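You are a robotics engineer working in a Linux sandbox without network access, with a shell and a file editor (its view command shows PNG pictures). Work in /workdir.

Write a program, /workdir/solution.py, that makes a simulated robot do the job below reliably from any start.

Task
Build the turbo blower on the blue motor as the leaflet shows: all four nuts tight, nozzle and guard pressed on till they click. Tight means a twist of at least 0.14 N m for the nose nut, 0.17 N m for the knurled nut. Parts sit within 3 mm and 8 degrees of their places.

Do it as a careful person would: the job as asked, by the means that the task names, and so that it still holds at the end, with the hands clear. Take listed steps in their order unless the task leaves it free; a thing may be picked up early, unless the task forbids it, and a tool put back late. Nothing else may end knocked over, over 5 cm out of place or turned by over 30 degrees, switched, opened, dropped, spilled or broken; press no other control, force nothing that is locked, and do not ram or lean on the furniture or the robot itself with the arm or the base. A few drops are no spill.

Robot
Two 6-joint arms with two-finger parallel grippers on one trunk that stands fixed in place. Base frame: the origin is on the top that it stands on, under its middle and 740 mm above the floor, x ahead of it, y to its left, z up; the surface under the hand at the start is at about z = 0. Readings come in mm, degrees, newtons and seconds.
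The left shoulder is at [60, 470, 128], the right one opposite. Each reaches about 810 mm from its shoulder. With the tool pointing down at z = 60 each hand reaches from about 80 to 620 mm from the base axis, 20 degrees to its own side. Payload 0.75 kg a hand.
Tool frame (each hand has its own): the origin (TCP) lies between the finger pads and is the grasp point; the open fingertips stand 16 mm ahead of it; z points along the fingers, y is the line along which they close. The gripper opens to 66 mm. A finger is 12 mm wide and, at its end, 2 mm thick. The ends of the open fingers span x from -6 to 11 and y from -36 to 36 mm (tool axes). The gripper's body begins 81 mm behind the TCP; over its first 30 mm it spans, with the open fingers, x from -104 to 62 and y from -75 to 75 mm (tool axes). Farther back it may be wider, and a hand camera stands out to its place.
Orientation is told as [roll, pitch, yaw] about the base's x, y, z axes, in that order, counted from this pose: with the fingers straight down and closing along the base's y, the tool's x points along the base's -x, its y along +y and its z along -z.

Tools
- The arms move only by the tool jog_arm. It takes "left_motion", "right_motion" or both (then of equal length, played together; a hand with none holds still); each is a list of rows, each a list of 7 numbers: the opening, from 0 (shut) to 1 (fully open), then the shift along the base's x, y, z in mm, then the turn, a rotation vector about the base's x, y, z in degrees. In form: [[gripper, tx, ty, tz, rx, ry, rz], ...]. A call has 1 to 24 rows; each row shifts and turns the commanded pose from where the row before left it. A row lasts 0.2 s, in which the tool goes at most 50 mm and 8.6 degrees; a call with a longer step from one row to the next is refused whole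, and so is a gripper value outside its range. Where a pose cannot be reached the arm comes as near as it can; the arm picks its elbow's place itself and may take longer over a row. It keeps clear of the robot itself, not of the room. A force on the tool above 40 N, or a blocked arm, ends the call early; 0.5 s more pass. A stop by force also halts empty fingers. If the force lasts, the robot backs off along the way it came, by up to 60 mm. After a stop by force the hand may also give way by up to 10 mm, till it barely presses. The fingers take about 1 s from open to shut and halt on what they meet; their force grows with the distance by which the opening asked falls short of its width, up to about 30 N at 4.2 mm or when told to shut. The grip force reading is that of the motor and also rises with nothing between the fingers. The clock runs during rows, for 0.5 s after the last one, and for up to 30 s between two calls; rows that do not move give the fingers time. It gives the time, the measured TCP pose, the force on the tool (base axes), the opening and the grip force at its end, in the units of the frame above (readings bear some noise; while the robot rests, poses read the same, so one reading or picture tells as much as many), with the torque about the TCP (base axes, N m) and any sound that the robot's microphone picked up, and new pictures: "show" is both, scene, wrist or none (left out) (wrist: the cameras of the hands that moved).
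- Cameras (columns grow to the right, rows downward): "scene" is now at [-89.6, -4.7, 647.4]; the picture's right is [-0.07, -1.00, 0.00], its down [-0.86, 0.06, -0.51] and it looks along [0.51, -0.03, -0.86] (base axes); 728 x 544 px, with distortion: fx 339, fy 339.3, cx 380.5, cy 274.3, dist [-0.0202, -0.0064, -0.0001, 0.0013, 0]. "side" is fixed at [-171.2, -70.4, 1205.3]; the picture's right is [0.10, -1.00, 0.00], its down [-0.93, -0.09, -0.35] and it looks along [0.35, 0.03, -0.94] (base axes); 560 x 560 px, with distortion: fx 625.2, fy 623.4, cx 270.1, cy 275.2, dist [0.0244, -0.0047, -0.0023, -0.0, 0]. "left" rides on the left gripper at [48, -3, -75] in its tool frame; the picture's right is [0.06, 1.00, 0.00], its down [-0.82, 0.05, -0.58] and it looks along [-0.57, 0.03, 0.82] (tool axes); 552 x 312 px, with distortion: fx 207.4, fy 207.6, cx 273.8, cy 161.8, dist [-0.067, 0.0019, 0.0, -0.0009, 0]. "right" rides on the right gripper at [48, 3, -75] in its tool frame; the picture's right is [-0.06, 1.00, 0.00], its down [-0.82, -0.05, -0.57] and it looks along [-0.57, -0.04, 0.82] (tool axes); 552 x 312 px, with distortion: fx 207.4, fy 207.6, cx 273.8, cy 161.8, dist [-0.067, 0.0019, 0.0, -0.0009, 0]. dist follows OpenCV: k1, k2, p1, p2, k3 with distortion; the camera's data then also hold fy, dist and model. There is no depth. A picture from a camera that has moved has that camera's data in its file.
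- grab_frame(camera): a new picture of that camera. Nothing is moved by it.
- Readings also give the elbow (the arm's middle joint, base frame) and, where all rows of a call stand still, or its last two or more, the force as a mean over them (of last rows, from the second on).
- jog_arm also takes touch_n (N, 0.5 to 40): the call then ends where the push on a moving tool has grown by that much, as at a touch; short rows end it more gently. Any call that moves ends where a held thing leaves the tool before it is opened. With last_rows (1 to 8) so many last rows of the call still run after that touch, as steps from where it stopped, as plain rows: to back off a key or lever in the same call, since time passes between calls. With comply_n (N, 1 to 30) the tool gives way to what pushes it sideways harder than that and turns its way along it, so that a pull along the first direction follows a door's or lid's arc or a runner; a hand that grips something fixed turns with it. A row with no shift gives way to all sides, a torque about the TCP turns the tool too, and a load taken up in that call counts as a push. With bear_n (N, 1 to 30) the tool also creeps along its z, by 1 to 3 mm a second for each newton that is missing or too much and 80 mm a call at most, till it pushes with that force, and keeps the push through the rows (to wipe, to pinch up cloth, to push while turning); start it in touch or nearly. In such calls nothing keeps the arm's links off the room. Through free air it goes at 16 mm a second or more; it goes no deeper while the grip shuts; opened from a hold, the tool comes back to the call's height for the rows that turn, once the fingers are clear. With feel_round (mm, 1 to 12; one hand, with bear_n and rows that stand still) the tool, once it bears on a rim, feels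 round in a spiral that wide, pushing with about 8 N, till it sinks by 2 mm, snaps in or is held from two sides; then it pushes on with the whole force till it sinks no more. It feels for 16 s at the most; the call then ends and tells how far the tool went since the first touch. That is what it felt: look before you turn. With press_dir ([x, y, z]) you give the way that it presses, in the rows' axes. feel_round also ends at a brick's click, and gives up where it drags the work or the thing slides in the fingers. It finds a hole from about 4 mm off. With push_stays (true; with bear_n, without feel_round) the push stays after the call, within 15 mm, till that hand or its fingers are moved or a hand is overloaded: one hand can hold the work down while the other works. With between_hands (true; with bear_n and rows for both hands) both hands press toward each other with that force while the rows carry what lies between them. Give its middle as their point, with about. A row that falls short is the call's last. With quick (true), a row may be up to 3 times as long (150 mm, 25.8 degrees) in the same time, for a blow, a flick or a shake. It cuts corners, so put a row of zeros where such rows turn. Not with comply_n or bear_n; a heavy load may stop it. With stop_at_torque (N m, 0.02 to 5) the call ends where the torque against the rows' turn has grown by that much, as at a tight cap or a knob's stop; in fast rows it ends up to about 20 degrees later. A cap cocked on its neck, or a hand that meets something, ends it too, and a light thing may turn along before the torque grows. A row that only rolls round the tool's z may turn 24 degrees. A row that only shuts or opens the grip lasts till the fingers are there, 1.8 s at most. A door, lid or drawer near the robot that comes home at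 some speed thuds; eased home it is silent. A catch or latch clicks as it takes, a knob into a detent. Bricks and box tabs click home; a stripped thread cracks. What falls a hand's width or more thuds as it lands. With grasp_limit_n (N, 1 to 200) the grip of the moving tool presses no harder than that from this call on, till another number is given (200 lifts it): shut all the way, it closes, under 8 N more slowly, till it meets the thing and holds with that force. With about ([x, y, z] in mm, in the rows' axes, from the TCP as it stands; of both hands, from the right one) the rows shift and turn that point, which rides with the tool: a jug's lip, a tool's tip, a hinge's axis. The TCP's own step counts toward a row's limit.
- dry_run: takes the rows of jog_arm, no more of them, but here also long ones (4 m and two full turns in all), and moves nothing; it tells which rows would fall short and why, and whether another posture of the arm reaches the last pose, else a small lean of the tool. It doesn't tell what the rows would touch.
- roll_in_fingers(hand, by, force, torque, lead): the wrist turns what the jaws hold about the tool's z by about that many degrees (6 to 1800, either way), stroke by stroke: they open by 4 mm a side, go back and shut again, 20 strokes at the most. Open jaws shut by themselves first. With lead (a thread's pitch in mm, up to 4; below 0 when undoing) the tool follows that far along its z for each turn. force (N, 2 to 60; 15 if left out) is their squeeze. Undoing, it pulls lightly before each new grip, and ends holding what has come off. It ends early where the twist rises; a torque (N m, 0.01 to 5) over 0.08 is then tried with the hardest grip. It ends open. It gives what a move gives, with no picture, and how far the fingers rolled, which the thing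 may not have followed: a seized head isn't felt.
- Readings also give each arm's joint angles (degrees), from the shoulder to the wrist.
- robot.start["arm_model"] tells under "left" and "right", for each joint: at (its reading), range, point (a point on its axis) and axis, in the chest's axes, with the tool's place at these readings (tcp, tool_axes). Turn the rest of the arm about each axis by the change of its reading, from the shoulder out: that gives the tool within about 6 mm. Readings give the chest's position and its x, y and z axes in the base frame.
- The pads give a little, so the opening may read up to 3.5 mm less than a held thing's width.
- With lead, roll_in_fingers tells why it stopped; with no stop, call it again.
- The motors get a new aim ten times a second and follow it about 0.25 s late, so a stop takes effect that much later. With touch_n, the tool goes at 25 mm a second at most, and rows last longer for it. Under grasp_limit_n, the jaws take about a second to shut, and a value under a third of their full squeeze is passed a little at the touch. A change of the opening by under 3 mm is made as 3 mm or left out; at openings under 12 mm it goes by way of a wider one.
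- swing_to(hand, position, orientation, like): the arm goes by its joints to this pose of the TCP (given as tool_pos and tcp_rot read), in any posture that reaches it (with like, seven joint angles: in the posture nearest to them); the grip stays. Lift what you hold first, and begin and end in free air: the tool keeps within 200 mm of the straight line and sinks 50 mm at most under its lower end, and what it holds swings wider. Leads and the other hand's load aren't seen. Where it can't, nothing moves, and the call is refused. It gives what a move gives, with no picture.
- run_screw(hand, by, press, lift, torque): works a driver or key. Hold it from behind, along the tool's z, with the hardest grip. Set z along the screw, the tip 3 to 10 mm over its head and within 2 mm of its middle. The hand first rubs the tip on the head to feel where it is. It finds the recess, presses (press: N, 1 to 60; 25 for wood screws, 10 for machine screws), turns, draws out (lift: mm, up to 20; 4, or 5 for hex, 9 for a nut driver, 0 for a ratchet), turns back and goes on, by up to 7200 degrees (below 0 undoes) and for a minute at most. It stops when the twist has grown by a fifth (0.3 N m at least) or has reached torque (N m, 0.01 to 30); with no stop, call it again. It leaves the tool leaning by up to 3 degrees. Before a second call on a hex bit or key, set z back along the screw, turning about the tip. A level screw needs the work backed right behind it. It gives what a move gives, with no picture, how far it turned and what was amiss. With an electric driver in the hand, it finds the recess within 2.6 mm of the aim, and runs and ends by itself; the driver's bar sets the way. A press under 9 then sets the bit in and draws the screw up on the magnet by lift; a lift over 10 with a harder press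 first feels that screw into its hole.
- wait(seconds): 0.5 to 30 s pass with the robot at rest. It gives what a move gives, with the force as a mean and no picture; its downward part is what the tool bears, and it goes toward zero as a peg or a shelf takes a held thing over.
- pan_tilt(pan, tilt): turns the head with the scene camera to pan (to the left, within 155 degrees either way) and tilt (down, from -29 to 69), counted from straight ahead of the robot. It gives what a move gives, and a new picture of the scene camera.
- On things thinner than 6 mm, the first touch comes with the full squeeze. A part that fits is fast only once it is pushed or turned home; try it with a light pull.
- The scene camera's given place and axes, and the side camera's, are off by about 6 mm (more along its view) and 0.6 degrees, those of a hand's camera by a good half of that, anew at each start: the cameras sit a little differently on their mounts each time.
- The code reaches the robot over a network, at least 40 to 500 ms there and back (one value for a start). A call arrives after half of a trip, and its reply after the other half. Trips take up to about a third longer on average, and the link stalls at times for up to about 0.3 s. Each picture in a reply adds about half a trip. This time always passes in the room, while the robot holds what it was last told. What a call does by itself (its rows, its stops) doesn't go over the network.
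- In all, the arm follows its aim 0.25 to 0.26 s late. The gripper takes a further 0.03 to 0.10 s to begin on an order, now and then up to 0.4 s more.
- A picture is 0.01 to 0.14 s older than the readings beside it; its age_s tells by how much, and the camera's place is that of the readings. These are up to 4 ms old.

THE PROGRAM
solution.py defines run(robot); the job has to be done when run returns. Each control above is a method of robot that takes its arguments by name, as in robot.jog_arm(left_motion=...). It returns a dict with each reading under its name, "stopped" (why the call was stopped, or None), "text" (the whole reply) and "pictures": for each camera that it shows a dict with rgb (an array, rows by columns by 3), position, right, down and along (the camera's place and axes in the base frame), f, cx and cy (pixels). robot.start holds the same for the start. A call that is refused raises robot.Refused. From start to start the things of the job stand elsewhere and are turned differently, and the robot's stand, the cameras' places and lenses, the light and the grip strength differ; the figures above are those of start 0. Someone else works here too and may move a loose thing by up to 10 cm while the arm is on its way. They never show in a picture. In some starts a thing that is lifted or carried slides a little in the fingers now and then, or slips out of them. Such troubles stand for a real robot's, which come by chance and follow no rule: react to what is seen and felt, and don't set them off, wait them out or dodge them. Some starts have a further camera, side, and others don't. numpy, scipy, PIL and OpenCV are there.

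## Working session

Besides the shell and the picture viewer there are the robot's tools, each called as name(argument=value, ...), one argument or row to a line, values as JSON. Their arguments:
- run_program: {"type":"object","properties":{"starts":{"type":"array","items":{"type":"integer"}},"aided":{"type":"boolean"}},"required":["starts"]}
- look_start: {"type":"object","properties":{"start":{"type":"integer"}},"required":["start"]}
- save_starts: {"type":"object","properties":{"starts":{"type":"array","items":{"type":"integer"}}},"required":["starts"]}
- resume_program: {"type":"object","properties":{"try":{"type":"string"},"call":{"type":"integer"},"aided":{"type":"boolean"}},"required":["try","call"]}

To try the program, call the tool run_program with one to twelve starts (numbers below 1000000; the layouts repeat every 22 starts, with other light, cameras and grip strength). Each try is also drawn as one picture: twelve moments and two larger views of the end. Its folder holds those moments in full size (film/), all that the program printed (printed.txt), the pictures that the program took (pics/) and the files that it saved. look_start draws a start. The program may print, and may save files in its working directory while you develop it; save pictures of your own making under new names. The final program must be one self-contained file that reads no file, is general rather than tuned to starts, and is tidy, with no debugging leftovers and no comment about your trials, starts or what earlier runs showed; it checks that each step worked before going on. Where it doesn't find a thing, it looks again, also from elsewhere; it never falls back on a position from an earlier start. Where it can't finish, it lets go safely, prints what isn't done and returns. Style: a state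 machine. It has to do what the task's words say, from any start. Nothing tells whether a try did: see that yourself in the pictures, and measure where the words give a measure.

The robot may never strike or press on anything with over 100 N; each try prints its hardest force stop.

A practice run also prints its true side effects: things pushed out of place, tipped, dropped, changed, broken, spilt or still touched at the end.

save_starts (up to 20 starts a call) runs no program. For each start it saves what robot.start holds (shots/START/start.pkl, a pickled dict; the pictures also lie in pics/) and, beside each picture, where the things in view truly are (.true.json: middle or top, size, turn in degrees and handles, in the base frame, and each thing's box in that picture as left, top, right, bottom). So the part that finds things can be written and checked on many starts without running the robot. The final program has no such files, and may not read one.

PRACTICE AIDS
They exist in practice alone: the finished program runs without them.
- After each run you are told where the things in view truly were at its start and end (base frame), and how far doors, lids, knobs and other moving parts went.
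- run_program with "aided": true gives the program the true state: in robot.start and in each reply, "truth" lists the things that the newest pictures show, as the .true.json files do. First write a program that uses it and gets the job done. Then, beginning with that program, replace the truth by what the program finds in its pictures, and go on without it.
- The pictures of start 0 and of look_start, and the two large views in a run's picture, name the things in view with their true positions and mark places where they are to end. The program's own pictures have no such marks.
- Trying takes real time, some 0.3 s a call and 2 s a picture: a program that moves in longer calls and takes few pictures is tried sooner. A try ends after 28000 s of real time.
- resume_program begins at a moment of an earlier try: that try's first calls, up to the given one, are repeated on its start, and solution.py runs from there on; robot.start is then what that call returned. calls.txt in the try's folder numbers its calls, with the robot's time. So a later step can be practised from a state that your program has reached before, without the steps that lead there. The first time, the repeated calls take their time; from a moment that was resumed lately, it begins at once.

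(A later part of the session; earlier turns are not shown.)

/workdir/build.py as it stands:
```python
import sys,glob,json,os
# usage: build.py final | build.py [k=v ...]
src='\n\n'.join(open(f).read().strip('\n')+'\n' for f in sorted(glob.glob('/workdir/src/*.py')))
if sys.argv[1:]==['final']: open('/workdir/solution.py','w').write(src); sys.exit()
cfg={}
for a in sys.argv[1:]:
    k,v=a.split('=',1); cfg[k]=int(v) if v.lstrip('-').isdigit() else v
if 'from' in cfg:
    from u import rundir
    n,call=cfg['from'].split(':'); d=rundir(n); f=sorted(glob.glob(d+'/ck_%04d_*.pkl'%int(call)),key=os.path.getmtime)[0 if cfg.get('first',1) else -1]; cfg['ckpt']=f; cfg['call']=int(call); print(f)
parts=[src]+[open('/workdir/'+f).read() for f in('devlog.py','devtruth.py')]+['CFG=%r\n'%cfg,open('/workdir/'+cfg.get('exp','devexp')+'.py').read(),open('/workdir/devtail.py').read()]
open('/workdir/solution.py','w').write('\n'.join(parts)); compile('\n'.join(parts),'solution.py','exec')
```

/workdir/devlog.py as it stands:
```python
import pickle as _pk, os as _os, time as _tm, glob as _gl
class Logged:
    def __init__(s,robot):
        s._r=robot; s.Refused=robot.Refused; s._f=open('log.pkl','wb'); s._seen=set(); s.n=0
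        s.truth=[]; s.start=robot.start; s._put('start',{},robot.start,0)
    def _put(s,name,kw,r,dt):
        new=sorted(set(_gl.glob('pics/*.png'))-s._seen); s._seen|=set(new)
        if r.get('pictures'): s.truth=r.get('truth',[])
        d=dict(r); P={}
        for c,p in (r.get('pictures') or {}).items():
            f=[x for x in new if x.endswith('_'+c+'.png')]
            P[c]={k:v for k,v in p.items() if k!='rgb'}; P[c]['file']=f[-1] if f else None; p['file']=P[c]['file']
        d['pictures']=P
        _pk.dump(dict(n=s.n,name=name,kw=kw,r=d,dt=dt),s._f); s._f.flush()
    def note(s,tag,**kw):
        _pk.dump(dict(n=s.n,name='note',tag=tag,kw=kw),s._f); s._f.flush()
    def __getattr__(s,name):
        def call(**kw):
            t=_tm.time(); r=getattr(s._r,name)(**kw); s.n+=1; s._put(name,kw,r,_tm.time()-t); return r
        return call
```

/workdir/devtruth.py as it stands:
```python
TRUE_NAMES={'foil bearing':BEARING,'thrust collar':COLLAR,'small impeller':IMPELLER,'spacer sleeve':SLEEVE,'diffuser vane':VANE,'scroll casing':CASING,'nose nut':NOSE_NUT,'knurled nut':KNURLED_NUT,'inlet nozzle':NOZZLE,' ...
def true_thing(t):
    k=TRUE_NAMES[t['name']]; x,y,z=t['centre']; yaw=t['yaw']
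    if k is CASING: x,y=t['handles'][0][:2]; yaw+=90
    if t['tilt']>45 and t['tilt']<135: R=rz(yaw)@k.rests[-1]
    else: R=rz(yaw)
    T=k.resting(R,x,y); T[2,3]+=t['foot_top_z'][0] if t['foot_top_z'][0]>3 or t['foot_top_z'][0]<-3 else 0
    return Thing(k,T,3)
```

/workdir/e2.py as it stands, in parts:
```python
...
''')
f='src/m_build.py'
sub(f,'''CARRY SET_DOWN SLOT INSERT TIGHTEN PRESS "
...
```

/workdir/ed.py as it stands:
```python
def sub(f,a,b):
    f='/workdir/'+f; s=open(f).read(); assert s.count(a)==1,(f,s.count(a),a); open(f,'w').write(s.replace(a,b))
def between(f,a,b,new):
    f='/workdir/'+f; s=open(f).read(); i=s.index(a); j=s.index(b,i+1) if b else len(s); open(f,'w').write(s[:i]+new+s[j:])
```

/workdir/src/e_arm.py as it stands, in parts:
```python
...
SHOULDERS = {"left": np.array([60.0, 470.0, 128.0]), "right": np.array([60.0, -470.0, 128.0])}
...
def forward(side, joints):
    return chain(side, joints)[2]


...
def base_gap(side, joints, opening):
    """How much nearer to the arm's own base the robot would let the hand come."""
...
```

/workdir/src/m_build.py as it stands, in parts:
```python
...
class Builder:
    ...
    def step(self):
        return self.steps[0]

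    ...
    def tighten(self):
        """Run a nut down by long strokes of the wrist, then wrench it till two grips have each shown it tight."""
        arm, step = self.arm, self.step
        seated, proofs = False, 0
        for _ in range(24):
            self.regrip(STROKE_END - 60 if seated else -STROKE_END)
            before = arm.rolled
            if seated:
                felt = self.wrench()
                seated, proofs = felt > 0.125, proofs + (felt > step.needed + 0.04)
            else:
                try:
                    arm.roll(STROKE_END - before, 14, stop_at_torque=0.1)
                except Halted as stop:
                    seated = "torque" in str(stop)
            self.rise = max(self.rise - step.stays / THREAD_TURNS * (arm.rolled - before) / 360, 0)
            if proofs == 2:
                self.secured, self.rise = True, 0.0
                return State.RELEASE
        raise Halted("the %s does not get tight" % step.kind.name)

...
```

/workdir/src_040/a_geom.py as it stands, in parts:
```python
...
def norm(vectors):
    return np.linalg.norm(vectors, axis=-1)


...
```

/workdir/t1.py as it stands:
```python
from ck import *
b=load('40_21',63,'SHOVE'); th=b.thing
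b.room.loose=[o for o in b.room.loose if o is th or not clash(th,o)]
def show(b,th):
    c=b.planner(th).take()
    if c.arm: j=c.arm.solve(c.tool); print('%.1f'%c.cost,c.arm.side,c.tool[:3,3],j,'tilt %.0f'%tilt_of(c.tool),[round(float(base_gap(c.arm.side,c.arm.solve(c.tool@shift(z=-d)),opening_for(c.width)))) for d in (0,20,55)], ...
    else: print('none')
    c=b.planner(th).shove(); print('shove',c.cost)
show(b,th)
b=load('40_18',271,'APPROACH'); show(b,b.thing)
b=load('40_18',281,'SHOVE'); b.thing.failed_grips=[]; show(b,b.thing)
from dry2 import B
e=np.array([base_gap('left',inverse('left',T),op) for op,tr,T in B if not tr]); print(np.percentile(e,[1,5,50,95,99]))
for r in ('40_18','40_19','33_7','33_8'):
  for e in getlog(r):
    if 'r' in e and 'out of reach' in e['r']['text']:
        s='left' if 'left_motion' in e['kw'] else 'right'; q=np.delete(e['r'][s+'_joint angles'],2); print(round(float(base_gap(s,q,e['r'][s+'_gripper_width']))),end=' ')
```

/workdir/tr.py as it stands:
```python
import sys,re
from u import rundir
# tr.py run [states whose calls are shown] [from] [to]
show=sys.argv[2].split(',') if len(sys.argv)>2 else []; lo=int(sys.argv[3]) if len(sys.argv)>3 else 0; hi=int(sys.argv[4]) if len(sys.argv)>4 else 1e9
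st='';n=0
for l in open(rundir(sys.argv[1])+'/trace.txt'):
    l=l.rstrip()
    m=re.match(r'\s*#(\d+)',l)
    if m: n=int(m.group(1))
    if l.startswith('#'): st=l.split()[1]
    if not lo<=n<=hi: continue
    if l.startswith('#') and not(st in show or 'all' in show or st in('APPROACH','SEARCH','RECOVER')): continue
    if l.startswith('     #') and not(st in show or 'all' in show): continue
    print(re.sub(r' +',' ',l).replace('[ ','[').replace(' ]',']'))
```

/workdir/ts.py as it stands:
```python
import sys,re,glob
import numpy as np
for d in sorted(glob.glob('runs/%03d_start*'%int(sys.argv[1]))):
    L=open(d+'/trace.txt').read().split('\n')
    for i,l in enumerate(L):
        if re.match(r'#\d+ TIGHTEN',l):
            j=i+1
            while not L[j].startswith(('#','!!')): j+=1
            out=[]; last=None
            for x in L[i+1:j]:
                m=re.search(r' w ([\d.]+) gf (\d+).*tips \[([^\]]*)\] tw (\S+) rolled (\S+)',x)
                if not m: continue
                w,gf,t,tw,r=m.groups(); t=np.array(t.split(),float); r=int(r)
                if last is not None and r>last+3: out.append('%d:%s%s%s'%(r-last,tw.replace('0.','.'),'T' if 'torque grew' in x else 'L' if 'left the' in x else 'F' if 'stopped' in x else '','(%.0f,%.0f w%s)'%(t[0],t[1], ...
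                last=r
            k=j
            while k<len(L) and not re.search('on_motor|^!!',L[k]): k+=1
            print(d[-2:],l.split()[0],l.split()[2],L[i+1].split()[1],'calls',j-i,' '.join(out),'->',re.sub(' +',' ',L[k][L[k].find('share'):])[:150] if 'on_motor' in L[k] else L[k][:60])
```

```bash
cd /workdir && python - <<'E'
from ed import *
between('src/e_arm.py','BASE_MIDDLE = ','FINGER_LINES = ','''BASE_BALLS = np.array([(39, 25, -71, 65), (39, -25, -71, 65), (-16, 46, -65, 59), (-16, -46, -65, 59)])  # from the shoulder
GUARD_BALLS = np.array([(3, 0, 5.5, 17), (-2, 2, -35, 31), (-1, 2.5, -61, 41),  # of the hand; these part with the fingers
                        (-3.5, 67.5, -112, 30), (66, 0, -111, 11), (-108, 26, -116, 9)])
''')
between('src/e_arm.py','def base_gap','def finger_edges','''def base_gap(side, joints, opening):
    """How much nearer to the arm's own base the robot would let the hand come: it keeps these two sets of balls apart."""
    tool = forward(side, joints)
    base = (SHOULDERS[side] + BASE_BALLS[:, :3] - tool[..., None, :3, 3]) @ tool[..., :3, :3]
    base[..., 1] = np.abs(base[..., 1])
    hand = GUARD_BALLS[:, :3] + np.outer((1, 1, 1, 0, 0, 0), (0, opening / 2, 0))
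    return (norm(base[..., None, :] - hand) - GUARD_BALLS[:, 3] - BASE_BALLS[:, 3:]).min((-1, -2))


''')
E
sed -i 's/GUARD_BALLS/SHIELD_BALLS/g' src/e_arm.py; python t1.py
```

```text
3.1 left [195.2 493.9  19.5] [ -6.   -1.9 143.8  -3.2  67.8  -0.6] tilt 30 [17, 21, 36] [ 0.2  0.4 -0.1  0.1 -0.1 -3.3]
shove 9.220653326070927
8.3 left [167.9 383.7  23.5] [ 42.6  -2.4 143.3  -4.2  69.3  -4.5] tilt 30 [10, 14, 31] [-1.1  0.4 -0.1  2.1 -0.4  1.9]
shove 5.623202545006306
8.1 left [164.8 383.7  23.5] [ 51.5  -3.4 144.7 -10.1  68.6 -12.8] tilt 30 [6, 10, 26] [-1.1  0.4 -0.1  2.1 -0.4  1.9]
shove 6.1397824034933315
[-11.  -7.  -0.   6.  11.]
6 5 2 0 7 3 4 3 -1 4 8 5 7 
```

```bash
cd /workdir && python build.py from=40_18:271 until=9
```

```text
/workdir/runs/040_start18/ck_0271_APPROACH.pkl
```

resume_program(
  try="runs/040_start18",
  call=271,
  aided=true,
)

```text
start 18: the program ran to its end; ended at 718 s after 35 calls; force stops 0; side effects: none; picture: runs/043_start18/film.png
truly, at the start (base frame, mm): foil bearing middle [449.0, 351.0, 11.0], turned -141.0 degrees; thrust collar middle [216.0, 280.0, 8.0], turned -5.0 degrees; small impeller middle [330.0, 562.0, 23.0], turned 160.0 degrees; spacer sleeve middle [240.0, -68.0, 8.0], turned -81.0 degrees; diffuser vane middle [407.0, 162.0, 12.0], turned -33.0 degrees; diffuser vane middle [161.0, 389.0, 12.0], turned 114.0 degrees; diffuser vane middle [349.0, 160.0, 12.0], turned -78.0 degrees; diffuser vane middle [485.0, -20.0, 12.0], turned -155.0 degrees; diffuser vane middle [197.0, 165.0, 12.0], turned 24.0 degrees; diffuser vane middle [276.0, 277.0, 12.0], turned -99.0 degrees; diffuser vane middle [491.0, -68.0, 12.0], turned 127.0 degrees; scroll casing middle [359.0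, -226.0, 35.0], turned -10.0 degrees; nose nut middle [215.0, 79.0, 10.0], turned -157.0 degrees; knurled nut middle [122.0, -213.0, 9.0], turned -144.0 degrees; knurled nut middle [166.0, -348.0, 9.0], turned -50.0 degrees; knurled nut middle [396.0, -349.0, 9.0], turned 111.0 degrees
truly, at the end (base frame, mm): foil bearing middle [320.0, 50.0, 59.0], turned -146.0 degrees; thrust collar middle [320.0, 50.0, 78.0], turned 69.0 degrees; small impeller middle [330.0, 562.0, 23.0], turned 160.0 degrees; spacer sleeve middle [240.0, -68.0, 8.0], turned -81.0 degrees; diffuser vane middle [297.0, 97.0, 88.0], turned 176.0 degrees; diffuser vane middle [361.0, 18.0, 88.0], turned 21.0 degrees; diffuser vane middle [320.0, -2.0, 88.0], turned -30.0 degrees; diffuser vane middle [269.0, 62.0, 88.0], turned -133.0 degrees; diffuser vane middle [371.0, 61.0, 88.0], turned 73.0 degrees; diffuser vane middle [280.0, 17.0, 88.0], turned -82.0 degrees; diffuser vane middle [343.0, 97.0, 88.0], turned 124.0 degrees; scroll casing middle [359.0, -226.0, 35.0], turned -10.0 degrees; nose nut middle [215.0, 79.0, 10.0], turned -157.0 degrees; knurled nut middle [122.0, -213.0, 9.0], turned -144.0 degrees; knurled nut middle [166.0, -348.0, 9.0], turned -50.0 degrees; knurled nut middle [396.0, -349.0, 9.0], turned 111.0 degrees
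end NEXT left 9 built 9 calls 306 [] 0
```

```bash
cd /workdir && python tr.py 43_18 APPROACH,GRASP,SHOVE,CARRY,SET_DOWN | cut -c1-190 | head -50; for s in 2 13 14 15 16 17 19 20 6 8; do echo -n "$s: "; grep -c snap runs/040_start$s/trace.txt | tr '\n' ' '; done; echo; python ts.py 40 | tail -50 | cut -c1-170
```

```text
#271 APPROACH diffuser vane left 10 cpu 1
 #272 l rows 22 w 24.4 gf 0 F [0. -2. 6.] at [186. 366. 71.]
 examine diffuser vane share 0.96 n 44 seen 1.00 [-1.1 -0.4 -0.2 -0. 0. -1.3] at [163.6 386.6 10.5] TRUE c[161. 389. 12.] z[0. 24.] yaw 114 tilt 0
#272 GRASP diffuser vane left 10 cpu 2
 #273 l rows 6 w 24.4 gf 0 F [1. -0. 4.] rel [1.9 -1. -14.8 -0. 0.1 0.]
 sharpen diffuser vane share 0.85 n 39 seen 1.00 [-0.1 0.1 -0.8 -0. 0. 1.8] at [163.5 386.5 9.7] TRUE c[161. 389. 12.] z[0. 24.] yaw 114 tilt 0
 #274 l rows 2 w 24.4 gf 0 F [-4. 4. 0.] rel [-2.6 0.2 -17.7 0.1 -0.3 -0.]
 #275 l rows 2 w 24.4 gf 0 F [-1. -2. 0.] rel [-0.5 0.8 -17.6 0.2 0.2 -0.1]
 #276 l rows 4 w 24.4 gf 0 F [1. -2. 6.] rel [0.4 0.7 0.3 0.1 0.3 -0.]
 #277 l rows 3 w 7.3 gf 33 F [0. -3. 7.] rel [0.3 0.8 0.8 0.1 0.2 -0.1]
 #278 l rows 2 w 7.3 gf 34 F [-0. -0. -10.] rel [1.6 1.9 -3.4 0.2 0.3 -0.1]
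 #279 l rows 8 w 7.3 gf 33 F [0. 0. -9.] rel [2.6 1.3 -54.3 -0. 0.1 -0.]
 in_hand diffuser vane share 0.53 n 23 seen 0.93 [1.4 -2. 0.3 -6.7 -2.2 13.7] near 0.53 far 0.72 [2.7 -1.6 -0.5 -6.4 -5.1 14.7] at [183.6 370.1 59.5] TRUE c[180. 371. 61.] z[49. 73.] yaw 130
 in_hand diffuser vane share 0.67 n 29 seen 0.93 [0.4 2.2 -0.3 0.2 -0.1 -2.1] near 0.67 far 0.71 [2.9 1.8 -0.4 -0.7 -6.5 -2.] at [182.5 369.3 59.] TRUE c[180. 371. 61.] z[49. 73.] yaw 130 ti
 in_hand diffuser vane share 0.67 n 29 seen 0.93 [0.4 2.2 -0.3 0.2 -0.1 -2.1] near 0.67 far 0.71 [2.9 1.8 -0.4 -0.7 -6.5 -2.] at [182.5 369.3 59.] TRUE c[180. 371. 61.] z[49. 73.] yaw 130 ti
#279 CARRY diffuser vane left 10 cpu 2
 #280 l rows 21 w 7.3 gf 33 F [2. -8. 1.] rel [1.5 -1.8 27.6 -0.9 0.2 0.]
 in_hand diffuser vane share 0.76 n 35 seen 1.00 [-0.2 0.2 0.4 0.1 0. -0.3] near 0.76 far 0.80 [1.9 0.2 1.5 0.2 -5.6 -0.2] at [270.7 283.5 39.9] TRUE c[269. 285. 42.] z[30. 54.] yaw 14 tilt 
#280 SET_DOWN diffuser vane left 10 cpu 2
 #281 l rows 4 w 7.3 gf 34 F [0. -2. 6.] rel [0.6 0.1 3.4 -0.3 0.1 0.]
 #282 l rows 4 w 7.3 gf 33 F [-0. -2. 8.] rel [0.8 -0.8 -2. -0.2 0. -0.1]
 #283 l rows 3 w 24.2 gf 0 F [1. -3. 5.] rel [0.8 -0.1 -2.1 -0.2 0. -0.2]
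 #284 l rows 8 w 24.2 gf 0 F [1. -1. -10.] at [239. 275. 72.]
#284 APPROACH diffuser vane left 10 cpu 2
 #285 l rows 11 w 20.2 gf 0 F [-6. 3. -2.] at [274. 288. 83.]
 stock pics/329_left.png +vane~[-94 108]
 examine diffuser vane share 0.78 n 56 seen 1.00 [1.7 0.6 -0.5 -0.1 0.1 -3.4] at [270.9 285.6 11.3] TRUE c[268. 285. 12.] z[0. 24.] yaw 15 tilt 0
#285 GRASP diffuser vane left 10 cpu 3
 #286 l rows 6 w 20.2 gf 0 F [1. 0. 6.] rel [1.4 -2.8 -18.4 0.1 -0. -0.4]
 sharpen diffuser vane share 0.68 n 49 seen 1.00 [-0.5 -0.5 -1.1 -0.1 0.2 0.6] at [270.6 285. 10.2] TRUE c[268. 285. 12.] z[0. 24.] yaw 15 tilt 0
 #287 l rows 2 w 20.2 gf 0 F [1. 1. 6.] rel [-0.3 0.2 -18.2 -0.2 0.1 0.2]
 #288 l rows 4 w 20.2 gf 0 F [1. -1. 6.] rel [-1.9 3.1 -0.1 -0.3 0.2 0.]
 #289 l rows 2 w 20.2 gf 0 F [-1. -1. 2.] rel [-1.4 -1.5 0.7 0.3 -0.3 0.]
 #290 l rows 2 w 20.2 gf 0 F [-2. -0. 4.] rel [0.8 -1.2 1. -0. 0. -0.1]
 #291 l rows 3 w 7.7 gf 33 F [3. -4. 7.] rel [1.3 -0.9 1.2 -0.2 0.1 -0.1]
 #292 l rows 2 w 7.7 gf 33 F [-1. -0. -9.] rel [3.8 1.1 -5.8 -0.4 0.3 -0.]
 #293 l rows 8 w 7.7 gf 33 F [-0. 0. -8.] rel [2.6 0.4 -56.2 -0.7 0.4 -0.]
 in_hand diffuser vane share 0.73 n 56 seen 1.00 [0.6 -0.6 -0. 0.5 -0.9 3.] near 0.73 far 0.71 [-0.3 -0.7 -3.5 -0.2 -2.8 3.3] at [271.5 283.7 68.7] TRUE c[269. 284. 69.] z[57. 82.] yaw 15 ti
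#293 CARRY diffuser vane left 10 cpu 3
 #294 l rows 18 w 7.7 gf 33 F [9. -14. 5.] rel [11.1 0.1 30.5 -0.8 -8.1 0.2]
 in_hand diffuser vane share 0.74 n 57 seen 1.00 [0.3 0.1 0.1 0.2 -0.5 -0.2] near 0.74 far 0.78 [-0.7 0.3 -2.1 0.3 2.1 -1.2] at [373.9 21. 118.2] TRUE c[369. 21. 119.] z[105. 133.] yaw 22 ti
 on_motor diffuser vane share 0.93 n 52 seen 1.00 [0.1 -0.1 -2.2 -0.7 0.2 0.2] at [365.9 17.7 85.6] TRUE c[361. 18. 88.] z[76. 100.] yaw 21 tilt 0
2: 2 13: 2 14: 2 15: 2 16: 2 17: 2 19: 2 20: 2 6: 2 8: 2 
13 #346 nose l calls 51 320:.05 320:.05 320:.06 320:.04 320:.09 320:.03 196:-.17T 12:.29 12:.21 12:.29 12:.24 12:.19 12:.23 12:.22 12:.32 -> share 0.96 n 49 seen 1.00 [ 0
13 #436 knurled r calls 57 320:.06 320:.07 320:.04 320:.07 320:.07 320:.05 269:-.19T 12:.26 12:.25 12:.36 12:.24(-3,3 w22.5) 12:.19 12:.29 12:.28 12:.41(-2,2 w22.8) -> sh
13 #510 knurled r calls 65 320:.07 320:.12 320:.14 320:.14 320:.15 320:.11 320:.07 270:-.22T 12:.22 12:.31 12:.27 12:.29 12:.22 12:.23 12:.28 12:.25 -> share 0.70 n 55 se
13 #605 knurled l calls 47 320:.06 320:.05 320:.07 320:.04 320:.03 320:.07 257:-.28T 12:.29 12:.37 12:.22(3,-2 w23.0) 12:.25 12:.39 12:.25(4,-2 w22.8) -> share 0.66 n 55 
14 #331 nose l calls 53 320:.04 320:.07 320:.05 320:.03 320:.06 320:.08 237:-.23T 12:.26 12:.23 12:.29 12:.27 12:.18 12:.30 12:.17 12:.24 -> share 0.84 n 43 seen 1.00 [ 0
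14 #441 knurled r calls 55 320:.04 320:.05 320:.09 320:.09 320:.03 320:.08 272:-.14T 12:.27 12:.32 12:.35 12:.39(2,-2 w22.8) 12:.19 12:.35 12:.31 12:.45 -> share 0.88 n 7
14 #529 knurled l calls 50 320:.05 320:.05 320:.03 320:.08 320:.07 320:.06 283:-.11T 12:.39 12:.23 12:.36 12:.25 12:.35 12:.25 12:.31 12:.27 -> share 0.70 n 57 seen 1.00 
14 #613 knurled l calls 50 320:.03 320:.08 320:.08 320:.08 320:.09 321:.05 258:-.08T 12:.25 12:.34 12:.22 12:.43(3,2 w22.6) 12:.22 12:.32 12:.21 12:.38 -> share 0.68 n 56
15 #409 nose r calls 49 320:.07 320:.10 320:.06 320:.03 320:.02 320:.05 252:-.17T 12:.28 12:.22 12:.28 12:.37 12:.20 12:.24 12:.26 12:.30(-2,2 w18.5) -> share 0.80 n 41 s
15 #493 knurled r calls 48 320:.06 320:.09 320:.07 320:.11 320:.07 320:.07 260:-.06T 12:.29 12:.24 12:.32 12:.25(2,-2 w22.4) 12:.24 12:.30 12:.33 12:.25(2,-3 w22.4) -> sh
15 #554 knurled r calls 48 320:.05 320:.08 320:.11 320:.02 320:.03 320:.02 247:-.26T 12:.21 12:.38 12:.27(-4,2 w22.4) 12:.36 12:.31(-4,2 w22.4) -> share 0.74 n 61 seen 1.
15 #617 knurled r calls 62 153:-.11F 320:.04 320:.07 320:.06 320:.05 320:.07 320:.06 120:-.27T(0,2 w23.4) 12:.31 12:.19 12:.23 12:.25 12:.25 12:.22 12:.28 12:.38 -> share
16 #357 nose r calls 72 320:.04 320:.08 320:.04 320:.07 320:.08 320:.04 320:.20 19:-.16T 12:.20 12:.22 12:.27 12:.12 12:.24 12:.18 12:.30 12:.25(4,0 w18.4) -> share 0.87 
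16 #466 knurled r calls 52 320:.08 320:.04 320:.07 320:.08 320:.07 320:.05 262:-.18T 12:.19 12:.24 12:.22 12:.39 12:.23 12:.23 12:.20 12:.34 -> share 0.89 n 72 seen 1.00 
16 #533 knurled l calls 47 320:.06 320:.04 320:.06 320:.06 320:.09 320:.08 267:-.21T 12:.29 12:.21 12:.37(1,3 w22.6) 12:.38(3,4 w22.2) 12:.26 12:.18 12:.36(1,3 w22.6) 12:
16 #609 knurled r calls 57 320:.04 320:-.01 320:.07 320:.06 320:.07 320:.08 274:-.18T 12:.21 12:.28 12:.28 12:.36(0,3 w23.8) 12:.18 12:.30 12:.18 12:.37(0,3 w23.8) -> sha
17 #417 nose l calls 63 320:.07 320:.09(-2,-1 w18.8) 320:.04 320:.05 320:.07 320:.02 246:-.16T 12:.22 12:.24 12:.14 12:.21 12:.26 12:.20 12:.20 12:.14 -> share 0.92 n 45 
17 #520 knurled r calls 61 320:.05 320:.03 320:.05 320:.04 320:.02 321:.06 275:-.04T(-3,-1 w22.7) 12:.33 12:.33 12:.35(-4,-0 w22.7) 12:.34 12:.31 12:.38(-3,-0 w22.7) 12:.
17 #595 knurled r calls 46 319:.10 320:.03 320:.08 320:.08 320:.08 320:.07 274:-.16T 12:.21 12:.32 12:.20 12:.38(2,-1 w22.7) 12:.26 12:.33 12:.21 12:.39 -> share 0.81 n 6
17 #660 knurled r calls 55 319:.04 320:.04 320:.04 320:.02 320:.05 320:.07 256:-.17T 12:.35 12:.29 12:.36(-1,-3 w24.1) 12:.35 12:.33 12:.31 12:.26 -> share 0.85 n 70 seen
19 #331 nose l calls 50 320:.07 320:.07 320:.07 320:.06 320:.04 320:.06 232:-.15T 12:.18 12:.27 12:.25 12:.14 12:.20 12:.17 12:.19 12:.22 -> share 0.90 n 54 seen 1.00 [ 0
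19 #428 knurled l calls 53 320:.04 320:.09 320:.08 320:.07 320:.06 320:.05 258:-.10T 12:.28 12:.16 12:.30 12:.36(-1,4 w22.4) 12:.29 12:.22 12:.36(-1,2 w22.7) -> share 0.8
19 #501 knurled r calls 70 321:.04 320:.03 320:.03 320:.04(-1,-2 w22.7) 321:.02 320:.03(-2,-4 w22.7) 272:-.22T 12:.29 12:.24 12:.38 12:.22 12:.20 12:.25 12:.30 12:.38(-1,
19 #600 knurled l calls 48 320:.05 320:.03 320:.04 320:.08 320:.07 320:.04 277:-.23T 12:.20 12:.29 12:.20 12:.39 12:.14 12:.35 12:.22 12:.35 -> share 0.85 n 70 seen 1.00 
t2 #317 nose r calls 63 320:.02 320:.06 320:.02 320:.04 320:.04 320:.06 320:.05 259:-.18T(-1,-3 w19.4) 12:.22 12:.15 12:.15 12:.19 12:.19 12:.10 12:.16 12:.16 -> share 0.
t2 #416 knurled r calls 46 320:.06 320:.04 320:.08 320:.04 320:.07 320:.08 269:-.16T 12:.17 12:.33 12:.12 12:.27 12:.24 12:.34(3,-0 w22.6) 12:.27(5,-1 w22.3) -> share 0.9
t2 #479 knurled l calls 65 320:.08 320:.09 320:.06 320:.08 320:.09 320:.09 320:.09 23:-.23T 12:.20 12:.07 12:.21 12:.30 12:.23 12:.22 12:.24 12:.37 -> share 0.78 n 62 see
t2 #574 knurled l calls 48 320:.02 320:.07 320:.08 321:.02 320:.06 320:.04 296:-.24T 12:.26 12:.17(3,2 w22.6) 12:.26 12:.25 12:.17 12:.26 -> share 0.79 n 64 seen 1.00 [ 0
20 #334 nose l calls 45 320:.06 320:.04 320:.05 320:.04 320:.04 320:.04 212:-.18T 12:.21 12:.21 12:.23 12:.36 12:.28 12:.13 12:.24 12:.22 -> share 0.94 n 49 seen 1.00 [ 0
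20 #424 knurled l calls 52 320:.05 320:.05 320:.08 320:.06 320:.07 320:.07 259:-.29T 12:.34 12:.29 12:.36(-3,1 w22.7) 12:.33 12:.31 12:.34(-3,1 w22.7) -> share 0.67 n 55 
20 #493 knurled r calls 74 320:.07 320:.03(-3,5 w22.3) 320:.04(-2,3 w21.0) 320:.07(-2,4 w22.6) 321:.10(-3,6 w22.6) 320:.05(-2,4 w22.6) 279:-.10T 12:.16 12:.32 12:.20 12:.
20 #601 knurled l calls 61 320:.03 319:.06 320:.05 320:.05 319:.07 319:.03 313:-.24T 12:.24 12:.36 12:.31(1,4 w22.3) 12:.18 12:.31 12:.17 12:.31 -> share 0.74 n 61 seen 1
t6 #425 nose r calls 57 320:.03 320:.02 320:.04 320:.04 320:.05 320:.04 240:-.22T 12:.24 12:.23 12:.27 12:.24 12:.13 12:.28(3,1 w18.5) -> share 0.75 n 45 seen 1.00 [ 0.5 
t6 #521 knurled r calls 48 320:.05 320:.04 320:.05 320:.06 320:.06 320:.07 251:-.25T(-2,-3 w22.9) 12:.28 12:.33 12:.17(-4,-2 w22.9) 12:.29 12:.40(-3,-2 w22.9) -> share 0.
t6 #585 knurled r calls 47 320:.08 320:.01 320:.03 320:.03 320:.08 320:.07 244:-.25T 12:.31 12:.25 12:.39(-3,2 w22.6) 12:.29 12:.28 12:.20 12:.28 -> share 0.79 n 65 seen 
t6 #647 knurled r calls 51 320:.06 320:.03 320:.08 320:.01 320:.09 320:.02 287:-.34T 12:.31 12:.21 12:.30 12:.30 12:.31 12:.20 12:.34 12:.26 -> share 0.89 n 73 seen 1.00 
t8 #371 nose r calls 49 320:.03 320:.08 320:.03 320:.08 320:.06 320:.08 243:-.18T 12:.18 12:.23 12:.24(-2,2 w18.5) 12:.22(-3,4 w18.2) 12:.27 12:.18 12:.15 12:.18 -> share
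t8 #457 knurled r calls 52 320:.03 320:.04 320:.07 320:.07 320:.05 320:.04 272:-.16T 12:.24 12:.18 12:.30 12:.26(-4,2 w22.4) 12:.21 12:.20 12:.37 12:.27(-4,2 w22.4) -> sh
t8 #522 knurled r calls 49 320:.07 320:.03 320:.08 320:.06 320:.08 320:.08 281:-.25T 12:.29 12:.22 12:.36(3,-2 w22.7) 12:.40(4,-4 w22.4) 12:.28 12:.22 12:.44(3,-2 w22.7) 
t8 #588 knurled r calls 72 320:.04 320:.07 320:.05 320:.03 320:.05 320:.01 279:-.21T 12:.18 12:.31 12:.19 12:.39(0,3 w23.2) 12:.26 12:.17 12:.22 12:.33(0,3 w23.2) -> shar
```

```bash
cd /workdir && python - <<'E'
from ed import *
sub('src/m_build.py','''"""Run a nut down by long strokes of the wrist, then wrench it till two grips have each shown it tight."""''','''"""Run a nut down by long strokes of the wrist, then wrench it with two grips, or more if they barely show it tight."""''')
sub('src/m_build.py','seated, proofs = False, 0\n','seated, proof = False, 0.0\n')
sub('src/m_build.py','seated, proofs = felt > 0.125, proofs + (felt > step.needed + 0.04)','seated, proof = felt > 0.125, proof + np.clip((felt - step.needed - 0.02) / 0.09, 0, 1)')
sub('src/m_build.py','if proofs == 2:','if proof > 1.7:')
E
python build.py
```

```text
(no output)
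```

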